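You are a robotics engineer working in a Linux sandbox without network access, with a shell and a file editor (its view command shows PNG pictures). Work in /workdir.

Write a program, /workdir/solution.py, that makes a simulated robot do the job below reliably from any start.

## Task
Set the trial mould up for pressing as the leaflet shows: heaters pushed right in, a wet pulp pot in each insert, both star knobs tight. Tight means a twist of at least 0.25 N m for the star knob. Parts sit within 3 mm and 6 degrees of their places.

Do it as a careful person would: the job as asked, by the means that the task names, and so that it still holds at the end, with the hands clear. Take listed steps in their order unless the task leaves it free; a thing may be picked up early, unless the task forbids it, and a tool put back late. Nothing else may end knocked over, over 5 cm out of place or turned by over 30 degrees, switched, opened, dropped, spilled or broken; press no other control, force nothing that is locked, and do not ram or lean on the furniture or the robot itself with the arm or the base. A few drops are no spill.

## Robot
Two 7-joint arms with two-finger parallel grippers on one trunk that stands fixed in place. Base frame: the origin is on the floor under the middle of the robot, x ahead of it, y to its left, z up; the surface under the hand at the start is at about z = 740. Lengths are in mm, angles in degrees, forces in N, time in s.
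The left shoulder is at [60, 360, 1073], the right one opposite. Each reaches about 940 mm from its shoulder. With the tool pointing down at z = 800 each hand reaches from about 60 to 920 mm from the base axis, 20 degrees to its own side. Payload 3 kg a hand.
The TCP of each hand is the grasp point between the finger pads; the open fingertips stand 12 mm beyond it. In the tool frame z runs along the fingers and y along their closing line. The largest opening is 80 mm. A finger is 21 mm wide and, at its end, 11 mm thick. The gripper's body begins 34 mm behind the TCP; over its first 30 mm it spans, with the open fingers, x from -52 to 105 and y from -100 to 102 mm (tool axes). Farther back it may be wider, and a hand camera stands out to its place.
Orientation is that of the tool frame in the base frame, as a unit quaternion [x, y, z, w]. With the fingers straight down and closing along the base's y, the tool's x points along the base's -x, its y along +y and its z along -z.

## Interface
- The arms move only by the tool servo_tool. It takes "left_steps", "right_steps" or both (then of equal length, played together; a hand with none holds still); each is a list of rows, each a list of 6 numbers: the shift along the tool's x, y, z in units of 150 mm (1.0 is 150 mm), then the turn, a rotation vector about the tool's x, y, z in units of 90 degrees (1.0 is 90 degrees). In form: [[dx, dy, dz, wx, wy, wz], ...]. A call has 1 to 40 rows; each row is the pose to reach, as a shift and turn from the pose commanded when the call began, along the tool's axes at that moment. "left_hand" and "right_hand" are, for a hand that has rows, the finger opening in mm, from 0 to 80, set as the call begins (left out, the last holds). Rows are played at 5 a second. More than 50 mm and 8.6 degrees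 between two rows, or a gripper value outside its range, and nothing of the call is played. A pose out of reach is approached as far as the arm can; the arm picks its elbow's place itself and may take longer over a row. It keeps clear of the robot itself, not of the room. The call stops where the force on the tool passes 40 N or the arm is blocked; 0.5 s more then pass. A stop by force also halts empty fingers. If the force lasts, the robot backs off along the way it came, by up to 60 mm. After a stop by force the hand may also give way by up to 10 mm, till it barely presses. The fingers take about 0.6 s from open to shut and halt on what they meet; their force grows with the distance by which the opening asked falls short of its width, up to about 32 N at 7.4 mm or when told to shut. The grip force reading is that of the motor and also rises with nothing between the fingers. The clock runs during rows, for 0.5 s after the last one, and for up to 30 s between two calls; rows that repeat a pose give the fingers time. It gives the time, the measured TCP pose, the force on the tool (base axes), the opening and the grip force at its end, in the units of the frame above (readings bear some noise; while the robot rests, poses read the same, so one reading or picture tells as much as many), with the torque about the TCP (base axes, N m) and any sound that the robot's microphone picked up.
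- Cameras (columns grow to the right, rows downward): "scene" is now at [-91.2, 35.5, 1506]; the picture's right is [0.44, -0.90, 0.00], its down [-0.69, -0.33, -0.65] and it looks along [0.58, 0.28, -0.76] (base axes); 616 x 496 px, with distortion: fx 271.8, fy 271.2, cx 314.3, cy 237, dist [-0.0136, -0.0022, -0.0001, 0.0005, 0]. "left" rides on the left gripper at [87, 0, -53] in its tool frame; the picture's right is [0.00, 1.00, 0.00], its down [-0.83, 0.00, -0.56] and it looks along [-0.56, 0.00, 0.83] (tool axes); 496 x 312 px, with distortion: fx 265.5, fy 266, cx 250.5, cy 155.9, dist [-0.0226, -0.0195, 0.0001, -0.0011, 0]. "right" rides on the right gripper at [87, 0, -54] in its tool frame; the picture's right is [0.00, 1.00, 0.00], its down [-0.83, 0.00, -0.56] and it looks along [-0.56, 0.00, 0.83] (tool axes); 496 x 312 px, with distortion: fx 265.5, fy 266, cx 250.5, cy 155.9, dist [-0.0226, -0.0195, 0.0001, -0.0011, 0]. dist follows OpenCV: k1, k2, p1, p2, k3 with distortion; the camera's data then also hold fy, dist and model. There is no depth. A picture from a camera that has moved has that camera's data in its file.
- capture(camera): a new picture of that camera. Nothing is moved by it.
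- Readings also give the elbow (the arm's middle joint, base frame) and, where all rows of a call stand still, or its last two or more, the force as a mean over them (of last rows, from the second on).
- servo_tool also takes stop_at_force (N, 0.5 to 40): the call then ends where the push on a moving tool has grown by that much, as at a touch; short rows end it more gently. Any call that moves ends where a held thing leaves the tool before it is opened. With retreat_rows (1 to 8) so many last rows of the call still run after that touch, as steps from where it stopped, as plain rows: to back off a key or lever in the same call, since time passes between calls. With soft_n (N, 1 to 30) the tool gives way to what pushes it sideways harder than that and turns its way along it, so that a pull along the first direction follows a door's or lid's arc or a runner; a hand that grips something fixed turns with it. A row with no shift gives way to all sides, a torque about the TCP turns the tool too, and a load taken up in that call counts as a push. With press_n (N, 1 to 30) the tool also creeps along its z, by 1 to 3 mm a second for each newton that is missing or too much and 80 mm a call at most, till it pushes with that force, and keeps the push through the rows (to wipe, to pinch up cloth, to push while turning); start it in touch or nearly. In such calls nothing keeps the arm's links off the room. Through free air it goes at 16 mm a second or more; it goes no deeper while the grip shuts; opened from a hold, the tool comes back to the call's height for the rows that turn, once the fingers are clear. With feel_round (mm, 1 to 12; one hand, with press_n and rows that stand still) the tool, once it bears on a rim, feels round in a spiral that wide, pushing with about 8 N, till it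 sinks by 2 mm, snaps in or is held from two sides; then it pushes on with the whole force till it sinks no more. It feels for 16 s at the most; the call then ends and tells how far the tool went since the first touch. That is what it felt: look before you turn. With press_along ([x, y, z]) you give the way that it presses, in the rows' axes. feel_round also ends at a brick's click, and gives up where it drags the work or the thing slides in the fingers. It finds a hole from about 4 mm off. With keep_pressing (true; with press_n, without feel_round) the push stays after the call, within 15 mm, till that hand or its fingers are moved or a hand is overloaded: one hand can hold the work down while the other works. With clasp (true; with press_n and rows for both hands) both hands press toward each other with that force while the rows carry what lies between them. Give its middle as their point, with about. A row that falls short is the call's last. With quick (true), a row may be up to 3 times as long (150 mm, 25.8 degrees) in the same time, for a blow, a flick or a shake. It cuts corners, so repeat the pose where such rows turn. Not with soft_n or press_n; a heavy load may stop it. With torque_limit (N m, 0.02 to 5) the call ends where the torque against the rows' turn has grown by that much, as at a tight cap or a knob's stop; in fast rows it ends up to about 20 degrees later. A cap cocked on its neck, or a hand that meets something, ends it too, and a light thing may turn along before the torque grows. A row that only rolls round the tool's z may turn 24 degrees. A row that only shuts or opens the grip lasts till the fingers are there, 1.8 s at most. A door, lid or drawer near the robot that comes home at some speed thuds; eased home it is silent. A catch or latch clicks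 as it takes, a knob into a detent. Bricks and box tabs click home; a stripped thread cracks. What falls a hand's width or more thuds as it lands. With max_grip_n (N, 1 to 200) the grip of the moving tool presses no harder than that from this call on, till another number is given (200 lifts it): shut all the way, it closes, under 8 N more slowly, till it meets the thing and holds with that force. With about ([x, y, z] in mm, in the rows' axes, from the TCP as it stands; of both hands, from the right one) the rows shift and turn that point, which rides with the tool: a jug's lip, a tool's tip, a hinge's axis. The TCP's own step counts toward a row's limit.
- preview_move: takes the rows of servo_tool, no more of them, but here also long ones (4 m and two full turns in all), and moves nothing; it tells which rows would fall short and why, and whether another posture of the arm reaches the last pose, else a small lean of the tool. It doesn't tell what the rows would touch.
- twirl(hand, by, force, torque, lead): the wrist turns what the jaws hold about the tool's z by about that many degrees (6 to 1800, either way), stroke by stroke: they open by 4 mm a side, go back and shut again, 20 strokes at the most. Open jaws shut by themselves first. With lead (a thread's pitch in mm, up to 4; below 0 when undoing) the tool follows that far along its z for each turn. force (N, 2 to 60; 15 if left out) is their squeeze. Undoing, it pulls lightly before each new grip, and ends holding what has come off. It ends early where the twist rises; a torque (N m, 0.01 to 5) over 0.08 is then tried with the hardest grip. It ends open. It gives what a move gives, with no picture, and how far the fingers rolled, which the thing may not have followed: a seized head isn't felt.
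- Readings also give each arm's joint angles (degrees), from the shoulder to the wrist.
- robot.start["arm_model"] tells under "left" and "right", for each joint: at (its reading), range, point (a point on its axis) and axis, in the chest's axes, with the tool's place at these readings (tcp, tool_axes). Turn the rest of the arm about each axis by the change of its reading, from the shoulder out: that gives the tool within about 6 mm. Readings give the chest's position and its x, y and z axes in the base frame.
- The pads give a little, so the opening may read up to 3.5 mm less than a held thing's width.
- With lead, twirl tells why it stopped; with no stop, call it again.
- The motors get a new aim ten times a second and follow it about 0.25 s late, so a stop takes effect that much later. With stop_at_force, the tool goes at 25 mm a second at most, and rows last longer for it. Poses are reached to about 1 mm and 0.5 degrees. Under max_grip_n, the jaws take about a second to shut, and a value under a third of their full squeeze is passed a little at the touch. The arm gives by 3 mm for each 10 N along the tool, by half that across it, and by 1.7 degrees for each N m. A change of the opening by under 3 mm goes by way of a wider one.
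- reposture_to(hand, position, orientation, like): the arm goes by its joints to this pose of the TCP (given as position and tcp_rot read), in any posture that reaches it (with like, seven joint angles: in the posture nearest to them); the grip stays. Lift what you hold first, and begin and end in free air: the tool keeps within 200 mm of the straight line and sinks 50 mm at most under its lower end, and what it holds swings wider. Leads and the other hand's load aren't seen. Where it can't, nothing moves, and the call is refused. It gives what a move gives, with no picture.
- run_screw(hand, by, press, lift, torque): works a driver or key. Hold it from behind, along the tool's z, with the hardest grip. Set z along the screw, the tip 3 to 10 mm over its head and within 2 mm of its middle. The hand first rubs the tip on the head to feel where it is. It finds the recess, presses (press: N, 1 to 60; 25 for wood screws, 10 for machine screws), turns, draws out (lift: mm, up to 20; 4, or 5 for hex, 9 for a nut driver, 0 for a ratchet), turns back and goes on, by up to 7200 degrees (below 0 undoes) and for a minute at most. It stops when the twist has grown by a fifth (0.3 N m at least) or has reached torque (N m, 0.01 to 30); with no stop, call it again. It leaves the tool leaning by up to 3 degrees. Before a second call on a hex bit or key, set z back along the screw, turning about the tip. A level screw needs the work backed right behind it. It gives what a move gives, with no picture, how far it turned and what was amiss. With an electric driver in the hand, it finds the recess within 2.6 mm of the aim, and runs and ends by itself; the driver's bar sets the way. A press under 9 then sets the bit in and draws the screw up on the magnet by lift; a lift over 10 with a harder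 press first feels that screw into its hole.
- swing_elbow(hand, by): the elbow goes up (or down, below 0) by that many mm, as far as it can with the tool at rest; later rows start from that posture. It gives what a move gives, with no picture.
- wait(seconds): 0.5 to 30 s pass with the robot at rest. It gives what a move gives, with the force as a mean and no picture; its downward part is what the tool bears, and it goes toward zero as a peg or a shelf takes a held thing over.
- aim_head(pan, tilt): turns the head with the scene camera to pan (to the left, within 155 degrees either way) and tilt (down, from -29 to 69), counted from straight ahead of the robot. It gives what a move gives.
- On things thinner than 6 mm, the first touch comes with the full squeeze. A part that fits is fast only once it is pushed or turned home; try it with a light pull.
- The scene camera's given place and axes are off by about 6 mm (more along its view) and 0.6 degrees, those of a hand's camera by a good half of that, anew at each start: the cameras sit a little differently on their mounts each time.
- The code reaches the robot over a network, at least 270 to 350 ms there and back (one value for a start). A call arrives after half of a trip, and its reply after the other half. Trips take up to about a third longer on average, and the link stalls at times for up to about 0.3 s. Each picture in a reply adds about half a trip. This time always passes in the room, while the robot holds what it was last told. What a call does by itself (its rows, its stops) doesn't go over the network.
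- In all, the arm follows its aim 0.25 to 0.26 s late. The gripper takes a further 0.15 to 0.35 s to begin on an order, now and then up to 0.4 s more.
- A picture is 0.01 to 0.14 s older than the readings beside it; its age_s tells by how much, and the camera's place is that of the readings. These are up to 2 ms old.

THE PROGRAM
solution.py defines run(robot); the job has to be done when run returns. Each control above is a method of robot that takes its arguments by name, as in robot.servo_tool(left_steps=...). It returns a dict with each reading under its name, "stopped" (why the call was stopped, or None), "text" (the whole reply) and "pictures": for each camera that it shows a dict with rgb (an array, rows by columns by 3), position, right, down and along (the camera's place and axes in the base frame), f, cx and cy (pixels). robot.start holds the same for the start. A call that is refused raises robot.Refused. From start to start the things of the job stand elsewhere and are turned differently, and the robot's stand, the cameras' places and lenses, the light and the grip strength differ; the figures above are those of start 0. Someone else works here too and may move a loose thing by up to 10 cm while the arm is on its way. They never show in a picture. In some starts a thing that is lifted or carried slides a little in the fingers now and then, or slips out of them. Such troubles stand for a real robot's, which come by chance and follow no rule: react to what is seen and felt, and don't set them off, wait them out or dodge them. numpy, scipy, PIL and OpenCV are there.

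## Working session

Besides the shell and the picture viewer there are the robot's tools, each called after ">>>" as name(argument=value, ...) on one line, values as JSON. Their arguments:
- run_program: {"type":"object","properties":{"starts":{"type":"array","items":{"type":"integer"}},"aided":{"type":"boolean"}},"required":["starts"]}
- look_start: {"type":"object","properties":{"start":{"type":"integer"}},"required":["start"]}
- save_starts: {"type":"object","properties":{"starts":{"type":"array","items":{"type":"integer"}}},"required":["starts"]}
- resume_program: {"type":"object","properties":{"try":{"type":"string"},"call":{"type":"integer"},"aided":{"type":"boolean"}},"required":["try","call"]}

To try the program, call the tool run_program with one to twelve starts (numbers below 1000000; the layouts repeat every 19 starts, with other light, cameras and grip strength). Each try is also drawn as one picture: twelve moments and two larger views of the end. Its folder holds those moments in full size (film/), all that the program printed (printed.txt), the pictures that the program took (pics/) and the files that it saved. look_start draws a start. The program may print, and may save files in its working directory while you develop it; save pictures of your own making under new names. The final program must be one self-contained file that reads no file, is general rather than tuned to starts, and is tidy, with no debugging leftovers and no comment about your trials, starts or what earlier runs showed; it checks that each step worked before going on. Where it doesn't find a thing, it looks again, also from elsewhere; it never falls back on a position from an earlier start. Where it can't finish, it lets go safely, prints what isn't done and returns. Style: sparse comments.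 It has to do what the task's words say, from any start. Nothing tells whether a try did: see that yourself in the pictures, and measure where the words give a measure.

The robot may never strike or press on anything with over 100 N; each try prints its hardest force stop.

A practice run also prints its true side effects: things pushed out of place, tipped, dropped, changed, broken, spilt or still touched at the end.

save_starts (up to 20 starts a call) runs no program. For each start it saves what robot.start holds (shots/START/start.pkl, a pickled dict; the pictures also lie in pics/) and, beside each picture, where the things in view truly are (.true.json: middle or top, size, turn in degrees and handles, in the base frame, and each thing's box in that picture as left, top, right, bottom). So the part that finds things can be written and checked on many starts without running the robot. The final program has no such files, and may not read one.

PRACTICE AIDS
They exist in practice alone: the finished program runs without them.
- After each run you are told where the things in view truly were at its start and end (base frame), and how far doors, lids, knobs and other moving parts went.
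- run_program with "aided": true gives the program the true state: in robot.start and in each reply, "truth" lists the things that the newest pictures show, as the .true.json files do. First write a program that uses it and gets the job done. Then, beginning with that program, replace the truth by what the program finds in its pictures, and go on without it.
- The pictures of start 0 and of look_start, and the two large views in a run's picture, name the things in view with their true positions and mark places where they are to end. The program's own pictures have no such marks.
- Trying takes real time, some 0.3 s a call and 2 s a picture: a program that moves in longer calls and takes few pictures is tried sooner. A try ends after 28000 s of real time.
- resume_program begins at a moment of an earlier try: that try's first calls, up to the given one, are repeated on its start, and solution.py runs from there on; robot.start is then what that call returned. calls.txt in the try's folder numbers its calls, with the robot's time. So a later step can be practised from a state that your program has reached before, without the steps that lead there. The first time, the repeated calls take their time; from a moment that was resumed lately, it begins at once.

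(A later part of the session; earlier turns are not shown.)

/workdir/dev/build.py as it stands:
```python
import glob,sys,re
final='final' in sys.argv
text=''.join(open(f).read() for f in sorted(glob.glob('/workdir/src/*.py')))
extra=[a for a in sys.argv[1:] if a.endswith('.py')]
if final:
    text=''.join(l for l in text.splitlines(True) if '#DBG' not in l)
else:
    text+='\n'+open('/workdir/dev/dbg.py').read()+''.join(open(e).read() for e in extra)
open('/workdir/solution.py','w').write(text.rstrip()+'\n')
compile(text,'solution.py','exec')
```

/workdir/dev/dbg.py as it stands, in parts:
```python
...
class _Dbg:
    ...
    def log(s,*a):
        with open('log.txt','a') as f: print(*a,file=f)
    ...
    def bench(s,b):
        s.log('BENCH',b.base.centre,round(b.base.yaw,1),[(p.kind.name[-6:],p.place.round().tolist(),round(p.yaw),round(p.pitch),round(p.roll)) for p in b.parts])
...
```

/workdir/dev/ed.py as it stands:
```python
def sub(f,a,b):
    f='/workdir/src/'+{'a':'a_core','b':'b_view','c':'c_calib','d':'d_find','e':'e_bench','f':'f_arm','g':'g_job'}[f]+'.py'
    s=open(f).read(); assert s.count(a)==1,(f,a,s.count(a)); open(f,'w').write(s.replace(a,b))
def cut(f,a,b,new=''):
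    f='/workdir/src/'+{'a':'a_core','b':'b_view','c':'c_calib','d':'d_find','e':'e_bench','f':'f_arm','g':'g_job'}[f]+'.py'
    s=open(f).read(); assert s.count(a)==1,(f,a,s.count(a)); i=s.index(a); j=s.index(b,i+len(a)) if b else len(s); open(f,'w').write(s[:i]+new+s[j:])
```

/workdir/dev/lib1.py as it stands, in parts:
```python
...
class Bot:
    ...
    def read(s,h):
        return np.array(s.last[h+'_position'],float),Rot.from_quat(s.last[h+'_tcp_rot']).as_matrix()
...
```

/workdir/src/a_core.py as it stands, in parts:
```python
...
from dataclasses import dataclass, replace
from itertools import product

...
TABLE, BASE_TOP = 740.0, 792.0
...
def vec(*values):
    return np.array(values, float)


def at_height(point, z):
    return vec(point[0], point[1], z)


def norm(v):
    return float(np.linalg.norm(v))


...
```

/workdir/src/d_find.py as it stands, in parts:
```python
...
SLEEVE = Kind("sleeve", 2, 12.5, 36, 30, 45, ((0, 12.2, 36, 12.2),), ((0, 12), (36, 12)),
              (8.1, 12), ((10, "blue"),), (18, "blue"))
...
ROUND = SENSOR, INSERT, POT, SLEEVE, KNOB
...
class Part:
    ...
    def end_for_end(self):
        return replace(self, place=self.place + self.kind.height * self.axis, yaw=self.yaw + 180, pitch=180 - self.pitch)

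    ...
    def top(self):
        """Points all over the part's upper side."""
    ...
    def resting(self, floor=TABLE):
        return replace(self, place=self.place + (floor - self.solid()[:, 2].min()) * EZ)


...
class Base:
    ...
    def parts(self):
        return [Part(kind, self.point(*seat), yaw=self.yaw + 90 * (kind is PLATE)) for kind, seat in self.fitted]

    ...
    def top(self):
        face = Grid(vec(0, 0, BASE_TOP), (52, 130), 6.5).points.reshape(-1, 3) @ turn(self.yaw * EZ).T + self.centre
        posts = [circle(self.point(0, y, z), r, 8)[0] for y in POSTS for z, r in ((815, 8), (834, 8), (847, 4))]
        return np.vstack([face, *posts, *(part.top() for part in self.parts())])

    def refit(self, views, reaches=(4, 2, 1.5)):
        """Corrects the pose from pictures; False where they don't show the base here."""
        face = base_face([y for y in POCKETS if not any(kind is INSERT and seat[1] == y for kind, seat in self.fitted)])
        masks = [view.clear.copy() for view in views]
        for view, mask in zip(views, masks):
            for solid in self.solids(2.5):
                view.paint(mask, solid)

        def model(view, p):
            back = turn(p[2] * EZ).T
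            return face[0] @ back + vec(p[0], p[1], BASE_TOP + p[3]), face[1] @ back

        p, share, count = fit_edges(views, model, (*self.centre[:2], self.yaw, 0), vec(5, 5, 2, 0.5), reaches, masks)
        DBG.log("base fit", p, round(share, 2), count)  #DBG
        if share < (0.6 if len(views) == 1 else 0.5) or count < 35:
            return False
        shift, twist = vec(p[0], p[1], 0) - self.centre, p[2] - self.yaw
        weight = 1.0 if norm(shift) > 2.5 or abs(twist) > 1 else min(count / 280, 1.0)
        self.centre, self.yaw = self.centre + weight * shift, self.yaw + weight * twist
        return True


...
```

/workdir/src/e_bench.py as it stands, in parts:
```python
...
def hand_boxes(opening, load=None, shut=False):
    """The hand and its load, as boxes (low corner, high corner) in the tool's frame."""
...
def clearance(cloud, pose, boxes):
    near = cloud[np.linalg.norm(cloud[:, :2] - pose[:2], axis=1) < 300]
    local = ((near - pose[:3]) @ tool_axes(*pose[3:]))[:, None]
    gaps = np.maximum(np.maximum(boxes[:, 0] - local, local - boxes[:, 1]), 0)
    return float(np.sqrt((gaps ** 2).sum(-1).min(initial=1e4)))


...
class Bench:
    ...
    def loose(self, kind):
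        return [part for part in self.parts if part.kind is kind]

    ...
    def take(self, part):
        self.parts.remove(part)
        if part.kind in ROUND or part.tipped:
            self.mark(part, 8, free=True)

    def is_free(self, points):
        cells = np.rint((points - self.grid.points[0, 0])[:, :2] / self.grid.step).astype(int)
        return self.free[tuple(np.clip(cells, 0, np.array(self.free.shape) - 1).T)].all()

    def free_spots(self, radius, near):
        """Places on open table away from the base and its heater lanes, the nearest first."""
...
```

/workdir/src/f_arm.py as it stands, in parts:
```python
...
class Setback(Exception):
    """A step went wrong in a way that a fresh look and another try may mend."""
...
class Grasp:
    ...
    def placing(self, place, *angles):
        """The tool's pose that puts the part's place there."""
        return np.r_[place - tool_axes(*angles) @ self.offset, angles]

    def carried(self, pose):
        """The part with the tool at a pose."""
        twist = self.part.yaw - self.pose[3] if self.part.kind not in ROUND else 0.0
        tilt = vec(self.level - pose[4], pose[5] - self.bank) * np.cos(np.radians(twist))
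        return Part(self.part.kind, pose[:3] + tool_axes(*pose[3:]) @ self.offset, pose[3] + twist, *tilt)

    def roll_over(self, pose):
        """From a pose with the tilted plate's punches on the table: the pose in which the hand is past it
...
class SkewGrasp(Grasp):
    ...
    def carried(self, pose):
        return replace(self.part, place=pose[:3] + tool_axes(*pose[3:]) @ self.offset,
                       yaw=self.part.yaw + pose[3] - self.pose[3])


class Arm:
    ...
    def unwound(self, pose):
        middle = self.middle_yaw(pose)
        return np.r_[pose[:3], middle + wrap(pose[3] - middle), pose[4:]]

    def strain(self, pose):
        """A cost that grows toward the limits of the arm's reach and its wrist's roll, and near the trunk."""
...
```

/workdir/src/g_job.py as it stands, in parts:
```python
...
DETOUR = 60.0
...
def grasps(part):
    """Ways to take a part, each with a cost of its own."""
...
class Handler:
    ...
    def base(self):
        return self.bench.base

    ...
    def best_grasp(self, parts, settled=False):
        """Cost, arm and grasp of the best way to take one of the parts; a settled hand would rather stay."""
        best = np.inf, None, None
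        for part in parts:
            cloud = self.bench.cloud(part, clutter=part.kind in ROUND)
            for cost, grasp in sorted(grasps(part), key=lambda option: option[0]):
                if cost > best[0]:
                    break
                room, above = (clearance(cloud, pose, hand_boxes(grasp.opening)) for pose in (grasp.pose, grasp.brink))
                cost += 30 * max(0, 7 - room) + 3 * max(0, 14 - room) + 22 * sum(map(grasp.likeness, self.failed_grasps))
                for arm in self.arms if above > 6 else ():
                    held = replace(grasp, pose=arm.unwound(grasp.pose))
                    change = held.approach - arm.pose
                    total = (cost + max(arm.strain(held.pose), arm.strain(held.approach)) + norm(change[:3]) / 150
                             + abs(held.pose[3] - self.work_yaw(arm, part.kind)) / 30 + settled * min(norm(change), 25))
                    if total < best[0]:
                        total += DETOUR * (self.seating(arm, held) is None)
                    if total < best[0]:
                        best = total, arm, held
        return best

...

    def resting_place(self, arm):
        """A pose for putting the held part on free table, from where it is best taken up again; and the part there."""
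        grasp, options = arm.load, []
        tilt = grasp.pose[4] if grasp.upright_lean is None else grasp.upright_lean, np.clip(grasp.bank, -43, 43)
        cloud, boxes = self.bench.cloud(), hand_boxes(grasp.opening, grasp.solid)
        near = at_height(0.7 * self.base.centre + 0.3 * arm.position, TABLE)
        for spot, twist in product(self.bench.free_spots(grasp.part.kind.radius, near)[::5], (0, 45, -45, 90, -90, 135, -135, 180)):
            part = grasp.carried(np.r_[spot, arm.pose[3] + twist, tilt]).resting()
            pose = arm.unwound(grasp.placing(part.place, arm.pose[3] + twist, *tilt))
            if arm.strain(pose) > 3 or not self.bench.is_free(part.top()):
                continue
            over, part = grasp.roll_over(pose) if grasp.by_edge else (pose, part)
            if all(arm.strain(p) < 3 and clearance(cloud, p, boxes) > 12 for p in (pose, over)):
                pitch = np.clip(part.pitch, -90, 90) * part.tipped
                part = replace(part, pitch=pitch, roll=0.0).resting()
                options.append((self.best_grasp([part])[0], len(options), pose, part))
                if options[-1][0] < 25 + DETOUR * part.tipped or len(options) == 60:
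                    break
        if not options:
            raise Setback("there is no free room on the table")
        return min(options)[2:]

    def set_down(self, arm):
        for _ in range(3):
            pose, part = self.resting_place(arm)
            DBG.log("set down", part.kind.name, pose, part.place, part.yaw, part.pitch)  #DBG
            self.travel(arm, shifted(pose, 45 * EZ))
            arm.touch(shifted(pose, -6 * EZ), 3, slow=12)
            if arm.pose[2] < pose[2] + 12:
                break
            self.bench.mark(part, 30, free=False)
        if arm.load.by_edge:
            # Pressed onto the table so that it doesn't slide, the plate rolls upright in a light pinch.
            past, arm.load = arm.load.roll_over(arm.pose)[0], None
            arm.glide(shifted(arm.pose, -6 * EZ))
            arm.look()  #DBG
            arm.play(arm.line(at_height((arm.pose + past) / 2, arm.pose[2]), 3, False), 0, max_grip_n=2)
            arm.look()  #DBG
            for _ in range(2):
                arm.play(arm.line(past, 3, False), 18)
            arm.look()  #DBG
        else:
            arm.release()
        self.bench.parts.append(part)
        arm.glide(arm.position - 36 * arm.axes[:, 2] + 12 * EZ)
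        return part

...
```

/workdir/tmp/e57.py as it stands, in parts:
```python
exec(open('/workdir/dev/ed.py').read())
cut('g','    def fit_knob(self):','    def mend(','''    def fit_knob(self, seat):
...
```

```bash
cd /workdir && cat dev/lg.py; awk '/STEP 14/{f=1} f' runs/058_start134/log.txt | grep -v "survey\|^plates\|^lying" | cut -c1-230 | head -90
```

```text
import sys,re
L=open(f'/workdir/runs/{sys.argv[1]}/log.txt').read().split('\n')
t0,t1=float(sys.argv[2]),float(sys.argv[3]); t=0; x=len(sys.argv)>4
for l in L:
    m=re.match(r'  M ([\d.]+)',l)
    if m: t=float(m[1])
    if t0<=t<=t1 and 'survey<' not in l and not re.match(r'  P v\d+$',l) and not l.startswith(('leaflet','calib')) and (x or 'anchor<' not in l and not l.startswith(('base fit','plates'))):
        l=l.replace('play<','').replace('move<','').replace('<complete','').replace("stopped in row","row").replace("the force on the tool changed by as much as was asked; the commanded pose now li","TOUCH")
        if not x: l=re.sub(r' r \[.*?\]','',l); l=re.sub(r' T \[.*?\]','',l); l=re.sub(r' J \[.*?\]','',l); l=re.sub(r'(<\w+)(<\w+)+',r'\1',l); l=re.sub(r'(\d)\.0\b',r'\1',l)
        l=re.sub(r'\((left|right) hand\)','',l); l=re.sub(r'\s+',' ',l).replace('[ ','[').replace(' ]',']').replace(', ',' ').replace(' aim','')
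        print(l[:330 if x else 170])
STEP 14 star knob (0.0, 110.0, 838.0)
grasp right star knob [ 825.16 -119.42  755.42   70.     12.      0.  ] 12 85
  M 1165.6 r play<move<travel<pick aim [ 821.7 -128.8  802.4] 70 12 0 d [-0.9 -0.6  1.6] r [-0.2  0.2  0. ] F [-0.1, -0.4, 0.1] T [-0.02, -0.01, 0.02] w 55.7 0.1 J [14, 63, 2, 61, 10, 50, -61] 
  P v102 r knob [827.0, -118.0, 749.0] y-69 t0
sight star knob [ 826.7  -118.73  740.  ] [1.54 0.69 0.  ] 0.93 [0. 0. 0.]
grasp right star knob [ 826.7  -118.73  756.73   70.     24.      0.  ] 24 105
  M 1172.8 r play<move<travel<pick aim [ 820.  -137.1  800.6] 70 24 0 d [ 0.2 -1.3  0. ] r [-0.1 -0.1 -0. ] F [-0.5, -1.1, -0.5] T [-0.02, 0.0, -0.03] w 55.7 0.0 J [6, 60, 10, 71, 18, 39, -72] 
  P v103 r knob [827.0, -118.0, 749.0] y-69 t0
sight star knob [ 826.43 -120.62  740.  ] [-0.26 -1.88  0.  ] 0.91 [0. 0. 0.]
grasp right star knob [ 826.43 -120.62  756.73   70.     24.      0.  ] 24 92
  M 1178.3 r play<move<pick<fetch aim [ 821.1 -135.3  791.8] 70 24 0 d [-0.1 -0.1 -0.4] r [-0.1 -0.1 -0. ] F [-0.2, 0.1, -0.3] T [0.01, 0.01, -0.01] w 55.7 0.1 J [7, 61, 10, 70, 18, 38, -72] 
  M 1181.0 r play<touch<pick<fetch aim [ 826.4 -120.6  756.7] 70 24 0 d [-0.1  1.  -0.9] r [-0.3 -0.  -0.1] F [-0.3, 0.6, 0.1] T [-0.02, 0.01, 0.0] w 55.7 0.0 J [8, 68, 10, 62, 17, 38, -71] 
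  M 1183.0 r play<grip<pick<fetch aim [ 826.4 -120.6  756.7] 70 24 0 d [-0.   1.  -0.7] r [-0.1 -0.1 -0. ] F [0.2, -0.4, 0.6] T [0.0, -0.01, 0.02] w 35.8 25.5 J [8, 68, 10, 62, 17, 38, -71] 
  P v104 r knob [827.0, -118.0, 749.0] y-68 t0
set down star knob [ 760.   -160.    756.22   70.     24.      0.  ] [ 759.77 -160.62  740.  ] 70.0 0.0
  M 1216.4 r play<move<travel<set_down aim [ 760.  -160.   801.2] 70 24 0 d [ 1.1 -1.5  0.4] r [-0.1 -0.1 -0. ] F [-0.6, 0.5, -0.6] T [-0.02, 0.0, 0.0] w 35.8 25.1 J [3, 49, 13, 92, 22, 29, -78] 
  M 1220.4 r play<touch<set_down<fetch aim [ 760.  -160.   750.2] 70 24 0 d [2.2 0.  6.3] r [-0.1 -0.1 -0. ] F [0.6, 0.0, 0.6] T [-0.02, -0.03, 0.03] w 35.8 24.8 J [3, 54, 14, 89, 22, 26, -79] ['stopped in row 16 (right hand): the
  M 1222.3 r play<set_fingers<release<set_down aim [ 760.  -160.   756.5] 70 24 0 d [2.2 0.  0. ] r [-0.1 -0.1 -0. ] F [-0.6, -0.5, 0.3] T [-0.01, 0.01, 0.0] w 55.9 0.1 J [3, 54, 14, 89, 22, 26, -79] 
  M 1223.9 r play<move<glide<set_down aim [ 755.  -173.8  801.4] 70 24 0 d [-0.8 -0.8 -0.1] r [-0.1 -0.1 -0. ] F [0.5, 0.0, -0.6] T [-0.01, 0.01, 0.01] w 55.9 0.0 J [1, 48, 14, 94, 22, 29, -79] 
grasp right star knob [ 759.77 -160.62  754.     90.     -0.      0.  ] 0 60
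  M 1228.2 r anchor<travel<pick<fetch aim [ 755.  -173.8  801.4] 70 24 0 d [-0.9 -1.   0.2] r [-0.1 -0.1 -0. ] F [-0.3, -0.6, 0.6] T [-0.03, 0.03, 0.02] w 55.9 0.1 J [1, 48, 14, 94, 22, 29, -79] 
  M 1230.5 r play<move<travel<pick aim [ 759.8 -160.6  802. ] 90 0 0 d [-0.3  0.  -0.5] r [ 0.   0.  -0.2] F [0.5, 0.1, -0.3] T [-0.02, -0.01, 0.01] w 55.9 0.0 J [16, 52, 0, 80, -1, 48, -74] 
  P v105 r knob [761.0, -157.0, 749.0] y-68 t0
sight star knob [ 761.55 -157.84  740.  ] [1.77 2.78 0.  ] 0.96 [0. 0. 0.]
grasp right star knob [ 761.55 -157.84  754.     90.     -0.      0.  ] 0 63
  M 1235.5 r play<move<pick<fetch aim [ 761.5 -157.8  792.4] 90 0 0 d [ 0.2  0.7 -0.6] r [ 0.   0.  -0.2] F [-0.1, 0.6, -0.1] T [0.01, -0.02, 0.01] w 55.9 0.0 J [16, 53, 1, 79, -1, 48, -73] 
  M 1238.2 r play<touch<pick<fetch aim [ 761.5 -157.8  754. ] 90 0 0 d [ 0.9 -0.3 -0.7] r [ 0.   0.  -0.2] F [-0.4, 0.9, -0.3] T [0.03, 0.01, -0.02] w 55.9 0.0 J [16, 58, 1, 77, -1, 45, -73] 
  M 1240.2 r play<grip<pick<fetch aim [ 761.5 -157.8  754. ] 90 0 0 d [ 0.9 -0.4 -0.5] r [ 0.   0.  -0.2] F [-0.6, -0.1, 0.5] T [0.02, 0.01, 0.0] w 36.1 24.5 J [16, 58, 1, 77, -1, 45, -73] 
  P v106 r knob [761.0, -157.0, 749.0] y-68 t0
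set down star knob [ 744.   -160.    753.65    0.      0.      0.  ] [ 744.25 -160.    740.  ] 0.0 0.0
  M 1275.1 r play<move<travel<set_down aim [ 744.  -160.   798.6] 0 0 0 d [-0.9 -1.   0.4] r [0.1 0.  0.3] F [0.6, -0.3, -1.8] T [0.02, -0.03, 0.0] w 36.1 25.0 J [27, 50, -14, 86, 15, 46, 8] 
  M 1279.0 r play<touch<set_down<fetch aim [ 744.  -160.   747.6] 0 0 0 d [ 0.6 -0.4  6.6] r [ 0.2 -0.1 -0.1] F [-0.2, -0.1, 0.8] T [-0.02, -0.02, 0.01] w 36.1 25.3 J [28, 56, -14, 83, 17, 43, 7] ['stopped in row 15 (right hand): 
  M 1280.8 r play<set_fingers<release<set_down aim [ 744.  -160.   754.3] 0 0 0 d [ 0.6 -0.4  0. ] r [ 0.2 -0.1 -0.1] F [0.5, -0.1, -0.6] T [-0.02, 0.01, 0.0] w 55.5 0.2 J [28, 56, -14, 83, 17, 43, 7] 
  M 1282.5 r play<move<glide<set_down aim [ 744.  -160.   802.3] 0 0 0 d [ 0.2  1.5 -2.7] r [ 0.2 -0.2 -0.1] F [-0.4, 0.4, -0.4] T [0.04, -0.02, 0.0] w 55.5 0.1 J [28, 50, -15, 85, 16, 46, 8] 
grasp right star knob [ 744.25 -160.    754.     90.     -0.      0.  ] 0 60
  M 1286.7 r anchor<travel<pick<fetch aim [ 744.  -160.   802.3] 0 0 0 d [-0.2 -0.4 -0.2] r [ 0.2 -0.1 -0.1] F [-0.1, -0.9, -0.3] T [0.03, -0.04, 0.03] w 55.5 0.0 J [28, 50, -15, 85, 16, 46, 8] 
  M 1290.6 r play<move<travel<pick aim [ 744.3 -160.   802. ] 90 0 0 d [-1.2 -0.3  0.1] r [-0.1 -0.1 -0.2] F [0.4, 0.4, 0.2] T [0.0, 0.0, 0.03] w 55.5 0.1 J [14, 49, 3, 85, -3, 46, -72] 
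  P v107 r knob [744.0, -160.0, 749.0] y-158 t0
sight star knob [ 743.54 -160.91  740.  ] [-0.71 -0.91  0.  ] 0.97 [0. 0. 0.]
grasp right star knob [ 743.54 -160.91  754.     90.     -0.      0.  ] 0 61
  M 1295.6 r play<move<pick<fetch aim [ 743.5 -160.9  792.4] 90 0 0 d [ 1.2 -0.5 -1.4] r [-0.1 -0.1 -0.2] F [-0.2, 0.1, 0.3] T [-0.02, -0.02, -0.01] w 55.5 0.1 J [14, 50, 3, 85, -3, 45, -72] 
  M 1298.3 r play<touch<pick<fetch aim [ 743.5 -160.9  754. ] 90 0 0 d [0.2 1.4 0.4] r [-0.1 -0.1 -0.2] F [0.8, 0.3, 1.0] T [0.03, 0.03, -0.02] w 55.5 0.0 J [14, 54, 3, 83, -3, 42, -72] 
  M 1300.3 r play<grip<pick<fetch aim [ 743.5 -160.9  754. ] 90 0 0 d [0.2 1.4 0.4] r [-0.1 -0.1 -0.2] F [0.3, -0.1, -0.1] T [-0.01, 0.03, 0.04] w 36.3 25.1 J [14, 54, 3, 83, -3, 42, -72] 
  P v108 r knob [744.0, -160.0, 749.0] y-159 t0
set down star knob [ 728.   -160.    754.28  180.      0.      0.  ] [ 728.99 -160.    740.  ] 180.0 0.0
  M 1335.2 r play<move<travel<set_down aim [ 728.  -160.   799.3] 180 0 0 d [-0.2  0.1  0.4] r [ 0.1 -0.1 -0. ] F [-0.1, 0.9, 0.2] T [-0.03, 0.02, -0.01] w 36.3 24.8 J [0, 49, 19, 90, -20, 45, -152] 
  M 1339.1 r play<touch<set_down<fetch aim [ 728.  -160.   748.3] 180 0 0 d [ 0.4 -0.3  5.4] r [ 0.1 -0.1 -0. ] F [0.3, -0.5, 0.8] T [0.03, -0.04, -0.01] w 36.3 25.2 J [1, 54, 18, 88, -22, 42, -151] ['stopped in row 15 (right hand
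  M 1340.9 r play<set_fingers<release<set_down aim [ 728.  -160.   753.7] 180 0 0 d [ 0.3 -0.3  0. ] r [ 0.1 -0.1 -0. ] F [-0.6, -0.2, -0.2] T [0.0, 0.02, -0.02] w 56.0 0.1 J [1, 54, 18, 88, -22, 42, -151] 
  M 1342.6 r play<move<glide<set_down aim [ 728.  -160.   801.7] 180 0 0 d [1.3 1.5 0.8] r [ 0.1 -0.1 -0. ] F [-0.3, -0.4, -0.6] T [0.01, -0.02, -0.03] w 56.0 0.2 J [0, 49, 20, 90, -21, 45, -152] 
grasp right star knob [ 728.99 -160.    754.     90.     -0.      0.  ] 0 60
  M 1346.8 r anchor<travel<pick<fetch aim [ 728.  -160.   801.7] 180 0 0 d [-0.7  0.2 -0.9] r [ 0.1 -0.1 -0. ] F [0.2, 0.2, -0.9] T [0.01, 0.02, -0.03] w 56.0 0.1 J [0, 49, 20, 90, -21, 45, -152] 
  M 1350.7 r play<move<travel<pick aim [ 729. -160.  802.] 90 0 0 d [-0.1  0.1  1. ] r [ 0.1 -0.1  0. ] F [-0.9, 0.4, -0.2] T [0.01, -0.01, -0.01] w 56.0 0.1 J [13, 46, 4, 90, -4, 44, -71] 
  P v109 r knob [728.0, -160.0, 749.0] y-69 t0
sight star knob [ 728.35 -160.88  740.  ] [-0.64 -0.88  0.  ] 0.97 [0. 0. 0.]
grasp right star knob [ 728.35 -160.88  754.     90.     -0.      0.  ] 0 61
  M 1355.7 r play<move<pick<fetch aim [ 728.4 -160.9  792.4] 90 0 0 d [ 0.9 -1.6 -0.9] r [ 0.1 -0.1  0. ] F [0.1, 0.4, 0.1] T [-0.03, -0.01, 0.0] w 56.0 0.1 J [13, 48, 4, 90, -4, 43, -71] 
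  M 1358.3 r play<touch<pick<fetch aim [ 728.4 -160.9  754. ] 90 0 0 d [-0.2 -0.   0.6] r [ 0.1 -0.1  0. ] F [0.0, 0.1, -0.6] T [-0.02, -0.03, 0.0] w 56.0 0.1 J [13, 52, 4, 88, -5, 40, -71] 
  M 1360.3 r play<grip<pick<fetch aim [ 728.4 -160.9  754. ] 90 0 0 d [-0.1  0.1  0.7] r [ 0.1 -0.1  0. ] F [-0.4, -0.7, 0.8] T [-0.03, 0.04, 0.02] w 36.1 25.2 J [13, 52, 4, 88, -5, 40, -71] 
  P v110 r knob [728.0, -160.0, 749.0] y-69 t0
set down star knob [ 600.   -192.    754.49   90.      0.      0.  ] [ 600.   -192.06  740.  ] 90.0 0.0
  M 1394.3 r play<move<travel<set_down aim [ 600.  -192.   799.5] 90 0 0 d [-0.2  0.3  0.3] r [ 0.1 -0.1  0. ] F [0.4, 0.3, -0.4] T [-0.01, 0.02, 0.02] w 36.1 24.5 J [11, 29, 6, 123, -6, 28, -69] 
  M 1398.3 r play<touch<set_down<fetch aim [ 600.  -192.   748.5] 90 0 0 d [0.1 1.9 5.1] r [ 0.1 -0.1  0. ] F [1.1, -0.6, 0.0] T [0.05, -0.03, 0.01] w 36.1 24.9 J [13, 36, 4, 121, -5, 23, -69] ['stopped in row 15 (right hand): the
  M 1400.2 r play<set_fingers<release<set_down aim [ 600.  -192.   753.6] 90 0 0 d [ 0.1  1.9 -0.1] r [ 0.1 -0.1  0. ] F [-1.0, 0.1, 0.6] T [-0.01, 0.0, -0.01] w 56.3 0.0 J [13, 36, 4, 121, -5, 23, -69] 
  M 1402.0 r play<move<glide<set_down aim [ 600.  -192.   801.6] 90 0 0 d [ 0.1  0.6 -0.4] r [ 0.1 -0.1  0. ] F [0.1, -0.9, -0.3] T [0.04, 0.01, 0.03] w 56.3 0.0 J [12, 29, 5, 123, -5, 28, -70] 
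SETBACK the star knob can't be brought to its seat
  M 1403.5 r play<move<glide<rise aim [ 600.  -192.   851.6] 90 0 0 d [0.  0.2 0.2] r [ 0.1 -0.1  0. ] F [0.1, 0.3, -0.2] T [-0.04, 0.01, -0.01] w 56.3 0.0 J [12, 23, 6, 124, -4, 33, -70] 
  M 1410.0 r play<move<travel<park aim [ 400. -500.  980.] -0 0 0 d [ 0.1  2.7 -1.5] r [0.  0.1 0. ] F [0.5, -0.1, -0.2] T [-0.01, 0.01, 0.01] w 56.3 0.0 J [-10, -24, -13, 158, -8, 46, -16] 
  P v111
  P v112
  P v113
  P v114
  P v115 insert [605.0, 264.0, 800.0] y-60 t0 lp pot [605.0, 264.0, 810.0] y-27 t0
  P v116
  P v117
  P v118
  P v119
  P v120
  P v121
  P v122
base fit [603.58 199.95   0.22   0.48] 0.87 331
leaflet (array([752., 176., 740.]), -4) 2.3
BENCH [603.58 199.95   0.  ] 0.2 [('r knob', [599.0, -189.0, 740.0], 0, 0, 0)]
STEP 14 star knob (0.0, 110.0, 838.0)
  M 1442.8 r play<move<travel<park aim [ 400. -500.  980.] -0 0 0 d [ 1.2 -0.6  1.1] r [-0.2  0.2  0.2] F [1.1, 0.3, -0.8] T [-0.04, -0.01, 0.04] w 19.9 0.1 J [-8, -25, -15, 158, -9, 47, -16] 
  M 1447.5 l play<move<travel<view_base aim [603.  344.9 915. ] -90 0 0 d [-0.5 -0.1  0.3] r [-0.1  0.1  0.2] F [0.1, -0.2, 0.0] T [0.0, 0.01, -0.02] w 79.8 0.1 J [-9, 12, 11, 128, -4, 40, -85] 
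  P v123 sleeve [605.0, 310.0, 810.0] y-48 t0
base fit [604.34 201.34  -0.08  -0.17] 0.94 98
misplaced star knob []
  M 1449.9 l play<move<travel<view_base aim [628.6 320.5 915. ] -90 0 0 d [ 0.4  0.2 -0.9] r [ 0.   0.  -0.3] F [0.7, -0.9, -0.3] T [0.04, 0.03, 0.01] w 79.8 0.0 J [-7, 16, 11, 123, -5, 42, -83] 
  P v124 sleeve [605.0, 310.0, 810.0] y-48 t0
```

```bash
cd /workdir && python3 dev/lg.py 058_start134 315 346 x | cut -c1-250 | head -40; python3 dev/lg.py 058_start134 400 490 | cut -c1-250 | grep -v "^ P" | head -70
```

```text
 M 316.9 r travel<park [400. -500. 980.] -0 0 0 d [-2.2 0.6 0.3] r [-0.1 -0.1 -0.1] F [0.5 -0.1 -0.9] T [-0.02 0.0 0.01] w 80.0 0.0 J [-11 -25 -12 159 -7 46 -17] 
 M 318.9 l anchor<travel<pick<fetch [392. 650. 980.] -0 0 0 d [0.9 -0.1 0.7] r [0.1 -0. 0.] F [-0.5 -0.2 0.6] T [0.04 0.0 0.02] w 79.9 0.1 J [-40 -11 -2 146 0 45 -41] 
 M 323.3 l travel<pick [430.6 596. 818.] -90 0 0 d [0.3 -1. 0.2] r [-0.2 -0. -0.2] F [0.0 0.6 0.3] T [-0.03 0.02 -0.02] w 71.9 0.1 J [-42 13 8 148 -5 19 -119] 
 P v033 insert [431.0 596.0 760.0] y-33 t0
sight insert [431.45 596.37 740.] [0.89 0.42 0.] 0.97 [0. 0. 0.]
grasp left insert [431.45 596.37 770. -90. -0. 0.] 0 1
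 M 326.2 l pick<fetch [431.5 596.4 808.4] -90 0 0 d [-0.8 -1.5 -0.3] r [-0.2 -0. -0.1] F [0.2 0.3 0.5] T [0.01 -0.03 0.01] w 71.9 0.1 J [-41 15 8 148 -6 17 -118] 
 M 328.8 l touch<pick<fetch [431.5 596.4 770.] -90 0 0 d [0.6 0.5 -0.2] r [-0.2 -0. -0.2] F [0.5 0.1 -0.5] T [-0.01 -0.01 0.01] w 71.9 0.1 J [-41 22 6 146 -11 12 -115] 
 M 330.8 l grip<pick<fetch [431.5 596.4 770.] -90 0 0 d [0.4 0.5 -0.1] r [-0.2 -0. -0.1] F [0.5 0.2 1.5] T [0.05 0.02 0.0] w 51.2 25.3 J [-41 22 6 146 -11 12 -115] 
 P v034 insert [432.0 596.0 760.0] y-33 t0
 M 338.9 l travel<present [605. 135.8 900.] -90 0 0 d [-0.3 0.2 0.3] r [-0.2 -0. -0.1] F [-0.5 0.1 -5.1] T [0.03 -0.01 0.01] w 51.2 24.8 J [-1 22 24 118 -13 42 -59] 
 M 340.5 l anchor<present<fit_upright<advance [605. 135.8 900.] -90 0 0 d [0.2 0.8 -0.2] r [0.2 0.2 0.1] F [0.5 0.8 -5.9] T [0.03 -0.01 -0.03] w 51.2 24.6 J [21 20 1 118 -1 42 -67] 
 P v035 heater [577.0 136.0 764.0] y-90 t90 insert [605.0 134.0 890.0] y-33 t0
base fit [604.07 203.11 0.06 -0.3] 0.84 51
 M 343.2 l glide<present [604.1 139.5 830.9] -90 0 0 d [0.9 1.5 0.5] r [-0.2 -0.1 -0.2] F [0.1 0.1 -5.3] T [0.02 0.06 0.0] w 51.2 25.0 J [20 28 2 119 -1 33 -67] 
 M 345.0 l touch<fit_upright<advance [604.1 139.5 802.9] -90 0 0 d [0.4 -0.1 18.6] r [-0.1 0.1 -0.2] F [0.2 -0.5 -4.5] T [0.02 -0.03 -0.02] w 51.1 25.3 J [20 29 2 119 -1 32 -67] ['row 5 : TOUCH']
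lying insert [(119 0.46) (298 0.46) (214 0.43) (216 0.41) (180 0.77)]
lying insert [(374 0.41) (716 0.39) (179 0.39) (178 0.39) (180 0.83)]
lying insert [(347 0.59) (166 0.59) (301 0.59) (118 0.58) (180 0.98)]
lying insert [(139 0.54) (319 0.55) (275 0.53) (97 0.55) (180 0.86)]
lying insert [(341 0.12) (161 0.12) (206 0.17) (28 0.2) (180 0.21)]
lying insert [(630 0.22) (701 0.31) (341 0.3) (631 0.19) (360 0.1)]
lying insert [(273 0.56) (94 0.56) (256 0.57) (76 0.57) (180 0.79)]
lying insert [(356 0.09) (174 0.07) (0 0.09) (180 0.09) (180 0.3)]
lying insert [(714 0.59) (356 0.57) (362 0.55) (82 0.31) (180 0.68)]
lying insert [(312 0.19) (127 0.18) (325 0.08) (145 0.08) (360 0.27)]
BENCH [603.58 200.14 0.] 0.4 [('insert' [459 432 740] 0 0 0) ('insert' [458 507 740] 0 0 0) ('pot' [550 627 740] 0 0 0) ('pot' [569 421 740] 0 0 0) ('pot' [550 512 740] 0
STEP 4 insert (0 -64 780)
 M 445.5 r travel<park [400. -500. 980.] -0 0 0 d [-1.3 0.4 -0.6] F [0.3 -0.3 -0.2] w 20.6 0 
 M 452.5 l travel<view_base [603.8 171.1 915.] -90 0 0 d [-0.3 2.3 2.] F [-0.2 0.4 -1.2] w 79.6 0.1 
misplaced insert [array([0.97 -3.26 0.])]
 M 456.9 l travel<view_base [629.2 146.7 915.] -90 0 0 d [0.8 0.1 0.4] F [0.5 0.1 1.2] w 79.6 0.1 
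misplaced insert [array([0.78 -4.96 0.])]
 M 459.4 l travel<view_base [574.3 186.7 915.] -90 0 0 d [0.6 0.5 0.7] F [-0.3 -0.2 -0.4] w 79.6 0 
misplaced insert [array([1.9  -9.67 0.])]
lying insert [(127 0.28) (313 0.31) (134 0.31) (314 0.31) (180 0.34)]
lying insert [(97 0.37) (278 0.37) (83 0.36) (262 0.36) (360 0.46)]
lying insert [(339 0.45) (156 0.45) (114 0.39) (288 0.34) (180 0.64)]
lying insert [(347 0.45) (168 0.45) (307 0.41) (127 0.41) (180 0.51)]
lying insert [(196 0.27) (18 0.26) (660 0.36) (219 0.32) (180 0.43)]
lying insert [(464 0.45) (105 0.44) (192 0.38) (14 0.39) (180 0.57)]
lying insert [(153 0.14) (333 0.14) (474 0.13) (122 0.1) (180 0.1)]
lying insert [(360 0.31) (360 0.28) (719 0.27) (355 0.3) (360 0.07)]
lying insert [(629 0.16) (271 0.15) (237 0.12) (60 0.13) (360 0.03)]
lying insert [(285 0.6) (106 0.6) (253 0.6) (72 0.6) (180 0.78)]
lying insert [(357 0.44) (356 0.43) (359 0.41) (717 0.43) (180 0.59)]
lying insert [(312 0.04) (125 0.05) (315 0.06) (135 0.06) (180 0.21)]
stray insert [602.42 130.88 792.] 0 0 0.9493857026100159
grasp left insert [602.42 130.88 822. -90. -0. 0.] 0 14
```

```bash
cd /workdir && cat > tmp/t20.py <<'EOF'
import glob,re,numpy as np
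rows=[]
for f in sorted(glob.glob('runs/05[0-8]_*/log.txt')):
    L=open(f).read().split('\n')
    m=[re.search(r'BENCH \[\s*([-\d.]+)\s+([-\d.]+)',l) for l in L]; m=[x for x in m if x]
    if not m: continue
    T=np.array([round((float(m[0][1])-5)/50)*50+5,round(float(m[0][2])/50)*50])
    last='';step=''
    for l in L:
        if l.startswith('  M '): last=l
        if l.startswith('STEP'): step=l.split()[2]
        x=re.match(r'base fit \[\s*([-\d.e]+)\s+([-\d.e]+)\s+([-\d.e]+)\s+([-\d.e]+)\s*\] ([\d.]+) (\d+)',l)
        if x:
            kind='present' if 'present' in last else 'view' if 'view_base' in last else 'survey'
            rows.append((f[5:-8],kind,step,float(x[1])-T[0],float(x[2])-T[1],float(x[3]),float(x[5]),int(x[6])))
for kind in ('survey','view','present'):
    for step in ('heater','sensor','insert','pot','sleeve','star','punch'):
        r=[x for x in rows if x[1]==kind and x[2]==step and x[6]>=0.6 and x[7]>=35]
        if not r: continue
        e=np.array([np.hypot(x[3],x[4]) for x in r]); c=np.array([x[7] for x in r])
        print(kind,step,len(r),'count',np.percentile(c,[5,50,95]),'err',np.percentile(e,[50,90,99]).round(1),e.max().round(1),'>2.5:',(e>2.5).sum(), 'yaw',np.abs([x[5] for x in r]).max())
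for x in rows:
    if x[6]>=0.6 and x[7]>=35 and np.hypot(x[3],x[4])>2.8: print(x[:3],np.round(x[3:],2))
EOF
python3 tmp/t20.py
```

```text
survey heater 39 count [124.  141.  616.4] err [0.8 1.5 1.7] 1.8 >2.5: 0 yaw 0.2
survey sensor 24 count [119.15 130.   620.6 ] err [0.9 1.6 1.8] 1.9 >2.5: 0 yaw 0.17
survey insert 58 count [ 52.55 107.   520.  ] err [0.9 1.6 2.2] 2.4 >2.5: 0 yaw 0.48
survey pot 54 count [ 61.6 100.  369.7] err [0.8 1.8 2.4] 2.5 >2.5: 1 yaw 0.3
survey sleeve 16 count [ 52.5  106.5  371.25] err [0.6 1.  1.1] 1.1 >2.5: 0 yaw 0.16
survey star 16 count [ 36.   80.5 274. ] err [1.  1.4 2. ] 2.1 >2.5: 0 yaw 0.22
survey punch 4 count [ 54.15  56.5  348.7 ] err [0.9 1.3 1.4] 1.4 >2.5: 0 yaw 0.19
view heater 99 count [119.9 137.  151.2] err [0.8 1.5 1.9] 2.2 >2.5: 0 yaw 0.31
view sensor 21 count [121. 179. 188.] err [0.7 1.4 1.6] 1.6 >2.5: 0 yaw 0.19
view insert 126 count [ 74.75 100.   113.  ] err [0.8 1.4 1.8] 2.0 >2.5: 0 yaw 0.25
view pot 69 count [ 68.   73.  110.6] err [0.9 1.6 2. ] 2.1 >2.5: 0 yaw 0.29
view sleeve 51 count [ 60.5 101.  109. ] err [0.9 1.5 2. ] 2.2 >2.5: 0 yaw 0.22
view star 50 count [ 37.    64.   105.55] err [0.9 1.7 2.3] 2.3 >2.5: 0 yaw 0.17
view punch 20 count [53.95 58.   66.6 ] err [1.  2.1 2.9] 3.0 >2.5: 1 yaw 0.26
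present heater 65 count [120.2 136.  148. ] err [0.8 1.5 1.7] 1.7 >2.5: 0 yaw 0.49
present sensor 23 count [ 84.2  95.  108.8] err [0.8 1.2 2.1] 2.2 >2.5: 0 yaw 0.31
present insert 82 count [41. 51. 80.] err [0.9 1.7 2.3] 3.2 >2.5: 1 yaw 0.45
present pot 36 count [52.75 63.5  74.25] err [0.8 1.2 1.5] 1.5 >2.5: 0 yaw 0.25
present sleeve 37 count [54.8 58.  64. ] err [0.9 1.6 1.9] 1.9 >2.5: 0 yaw 0.39
present star 25 count [55. 59. 64.] err [0.7 1.8 2. ] 2.0 >2.5: 0 yaw 0.19
('052_start90', 'view', 'punch') [-0.34  2.96  0.26  0.98 57.  ]
('058_start134', 'present', 'insert') [-0.93  3.11  0.06  0.84 51.  ]
```

```bash
cd /workdir && cat > tmp/e58.py <<'EOF'
exec(open('/workdir/dev/ed.py').read())
sub('d','''        weight = 1.0 if norm(shift) > 2.5 or abs(twist) > 1 else min(count / 280, 1.0)
''','''        weight = min(count / 280 + (norm(shift) / 6) ** 2 + (twist / 2.5) ** 2, 1.0)
''')
sub('e','''        self.parts.remove(part)
''','''        self.parts.remove(min(self.loose(part.kind), key=lambda other: norm(other.middle - part.middle)))
''')
sub('g','''            for cost, grasp in sorted(grasps(part), key=lambda option: option[0]):
''','''            alike = [part, part.end_for_end()] if part.kind is SLEEVE and part.tipped else [part]
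            for cost, grasp in sorted((option for way in alike for option in grasps(way)), key=lambda option: option[0]):
''')
cut('g','    def resting_place(self, arm):','    def set_down(','''    def resting_places(self, arm):
        """Poses for putting the held part on free table, each with the part as it then rests."""
        grasp = arm.load
        tilt = grasp.pose[4] if grasp.upright_lean is None else grasp.upright_lean, np.clip(grasp.bank, -43, 43)
        cloud, boxes = self.bench.cloud(), hand_boxes(grasp.opening, grasp.solid)
        near = at_height(0.7 * self.base.centre + 0.3 * arm.position, TABLE)
        for spot in self.bench.free_spots(grasp.part.kind.radius, near)[::5]:
            for yaw in arm.pose[3] + vec(0, 45, -45, 90, -90, 135, -135, 180):
                part = grasp.carried(np.r_[spot, yaw, tilt]).resting()
                pose = arm.unwound(grasp.placing(part.place, yaw, *tilt))
                if arm.strain(pose) > 3 or not self.bench.is_free(part.top()):
                    continue
                over, part = grasp.roll_over(pose) if grasp.by_edge else (pose, part)
                if all(arm.strain(p) < 3 and clearance(cloud, p, boxes) > 12 for p in (pose, over)):
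                    yield pose, replace(part, pitch=np.clip(part.pitch, -90, 90) * part.tipped, roll=0.0).resting()
                    if part.kind in ROUND and not part.tipped:
                        break

    def resting_place(self, arm):
        """The resting place from where the part is best taken up again."""
        options = []
        for pose, part in islice(self.resting_places(arm), 60):
            options.append((self.best_grasp([part])[0], len(options), pose, part))
            if options[-1][0] < 25 + DETOUR * part.tipped:
                break
        if not options:
            raise Setback("there is no free room on the table")
        return min(options)[2:]

''')
sub('a','from itertools import product','from itertools import islice, product')
EOF
python3 tmp/e58.py && python3 dev/build.py && cat dev/ld.py && cat dev/ex30.py && head -c 1500 runs/058_start141/calls.txt
```

```text
import pickle,sys,glob,time
def src(*n): return ''.join(open(f).read() for f in sorted(glob.glob('/workdir/src/*.py')) if not n or f.split('/')[-1][0] in n)
class _D:
    def log(s,*a):
        if VERB: print(*a)
VERB=False
DBG=_D()
def loadv(f,mount=None,tint=None):
    d=pickle.load(open(f,'rb')); pic=dict(d['pic']); pic['rgb']=cv2.imdecode(np.frombuffer(pic['rgb'],np.uint8),1)[:,:,::-1]
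    p,R=d['measured']; a,A=d['aim'][:2]; t=0.7 if d['anchored'] and norm(p-a)<4 else 1
    v=View(pic,a+t*(p-a),turn(t*rotvec(R@A.T))@A,d['width'],d['mount'] if mount is None else mount); v.d=d; v.truth=d['truth']; v.hand=d['hand']; v.raw=pic['rgb']; v.file=f
    if hasattr(v,'set_tint'): v.set_tint(d['tint'] if tint is None else tint)
    return v
def draw(v,P,s=3,col=(255,0,0),im=None):
    if im is None: im=cv2.resize(np.ascontiguousarray(v.raw),None,fx=s,fy=s,interpolation=cv2.INTER_CUBIC)
    for u in v.project(P): cv2.circle(im,tuple(np.round((np.clip(u,-99,999)+.5)*s*16-8).astype(int).tolist()),16,col,-1,cv2.LINE_AA,4)
    return im
def save(ims,cols=2,out='/workdir/tmp/m.png'):
    H=max(i.shape[0] for i in ims); W=max(i.shape[1] for i in ims); M=np.zeros(((len(ims)+cols-1)//cols*H,cols*W,3),np.uint8)
    for k,im in enumerate(ims): M[k//cols*H:k//cols*H+im.shape[0],k%cols*W:k%cols*W+im.shape[1]]=im
    cv2.imwrite(out,M[:,:,::-1])
def survey(run,n=12):
    V=[loadv(f,NOMINAL_MOUNT) for f in sorted(glob.glob(f'/workdir/runs/{run}/v*.pkl'))[:n]]
    for h in('left','right'):
        W=[v for v in V if v.hand==h]; m=calibrate(W)
        for v in W: v.place(m)
        t=table_tint(W)
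        for v in W: v.set_tint(t); v.mount=m; v.tint=t
    T=[]
    for v in V:
        for t in v.truth or []:
            if not any(t['name']==u['name'] and norm(vec(*t['centre'])-u['centre'])<6 for u in T): T.append(t)
    return V,T
def cached(run):
    import os
    f=f'/workdir/tmp/sv_{run}.pkl'
    if not os.path.exists(f): pickle.dump(survey(run),open(f,'wb'))
    return pickle.load(open(f,'rb'))

import os, sys
_rng=np.random.default_rng(int(abs(hash(os.getcwd()))%1000) if False else None)
_DROPS=set(_rng.choice([3,4,5,6,7,8,9,10,11,13,14],4,replace=False).tolist())
_travel=Handler.travel
def _t(self,arm,pose,opening=None):
    n=len(self.base.fitted) if self.base else -1
    if arm.load and n in _DROPS and sys._getframe(1).f_code.co_name=='present':
        _DROPS.discard(n)
        arm.anchor(); pose=arm.unwound(pose)
        boxes = hand_boxes(arm.width, arm.load.solid, shut=True)
        route = self.bench.route(arm.pose, pose, boxes, 18)
        over=[i for i,p in enumerate(route) if abs(self.base.local(p[:3])[0])<58 and abs(self.base.local(p[:3])[1])<136]
        k=over[int(_rng.integers(0,min(len(over),5)))]
        arm.move(arm.line(route[0], 25) + list(route[1:k+1]))
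        kind,arm.load=arm.load.part.kind,None
        print('DROP',kind.name,self.base.local(arm.position).round())
        arm.play([route[min(k+i,len(route)-1)] for i in (0,1,2)],80)
        raise Setback('dropped on purpose')
    return _travel(self,arm,pose,opening)
Handler.travel=_t
1 2.0 s reposture_to
2 3.1 s reposture_to
3 6.5 s servo_tool
4 6.8 s capture
5 7.4 s capture
6 9.8 s servo_tool
7 10.1 s capture
8 10.6 s capture
9 13.1 s servo_tool
10 13.4 s capture
11 14.0 s capture
12 17.4 s servo_tool
13 17.8 s capture
14 18.3 s capture
15 20.8 s servo_tool
16 21.1 s capture
17 21.6 s capture
18 24.1 s servo_tool
19 24.4 s capture
20 25.0 s capture
21 56.8 s reposture_to
22 59.3 s servo_tool
23 64.8 s servo_tool
24 65.1 s capture
25 67.9 s servo_tool
26 70.5 s servo_tool
27 72.5 s servo_tool
28 72.9 s capture
29 80.7 s servo_tool
30 83.8 s servo_tool
31 85.5 s servo_tool
32 87.1 s servo_tool
33 88.9 s reposture_to
34 95.7 s servo_tool
35 96.0 s capture
36 98.7 s servo_tool
37 101.2 s servo_tool
38 103.2 s servo_tool
39 103.5 s capture
40 111.0 s servo_tool
41 112.4 s servo_tool
42 113.4 s reposture_to
43 114.4 s reposture_to
44 120.8 s servo_tool
45 121.8 s reposture_to
46 125.3 s servo_tool
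47 125.6 s capture
48 126.1 s capture
49 128.5 s servo_tool
50 128.8 s capture
51 129.4 s capture
52 131.8 s servo_tool
53 132.1 s capture
54 132.6 s capture
55 136.0 s servo_tool
56 136.3 s capture
57 136.8 s capture
58 139.3 s servo_tool
59 139.6 s capture
60 140.1 s capture
61 142.5 s servo_tool
62 142.8 s capture
63 143.3 s capture
64 174.7 s reposture_to
65 180.9 s servo_tool
66 187.6 s servo_tool
67 187.9 s capture
68 190.3 s reposture_to
69 192.0 s servo_tool
70 192.3 s capture
71 194.8 s reposture_to
72 196.6 s servo_tool
73 196.9 s capture
74 221.8 s repostu
```

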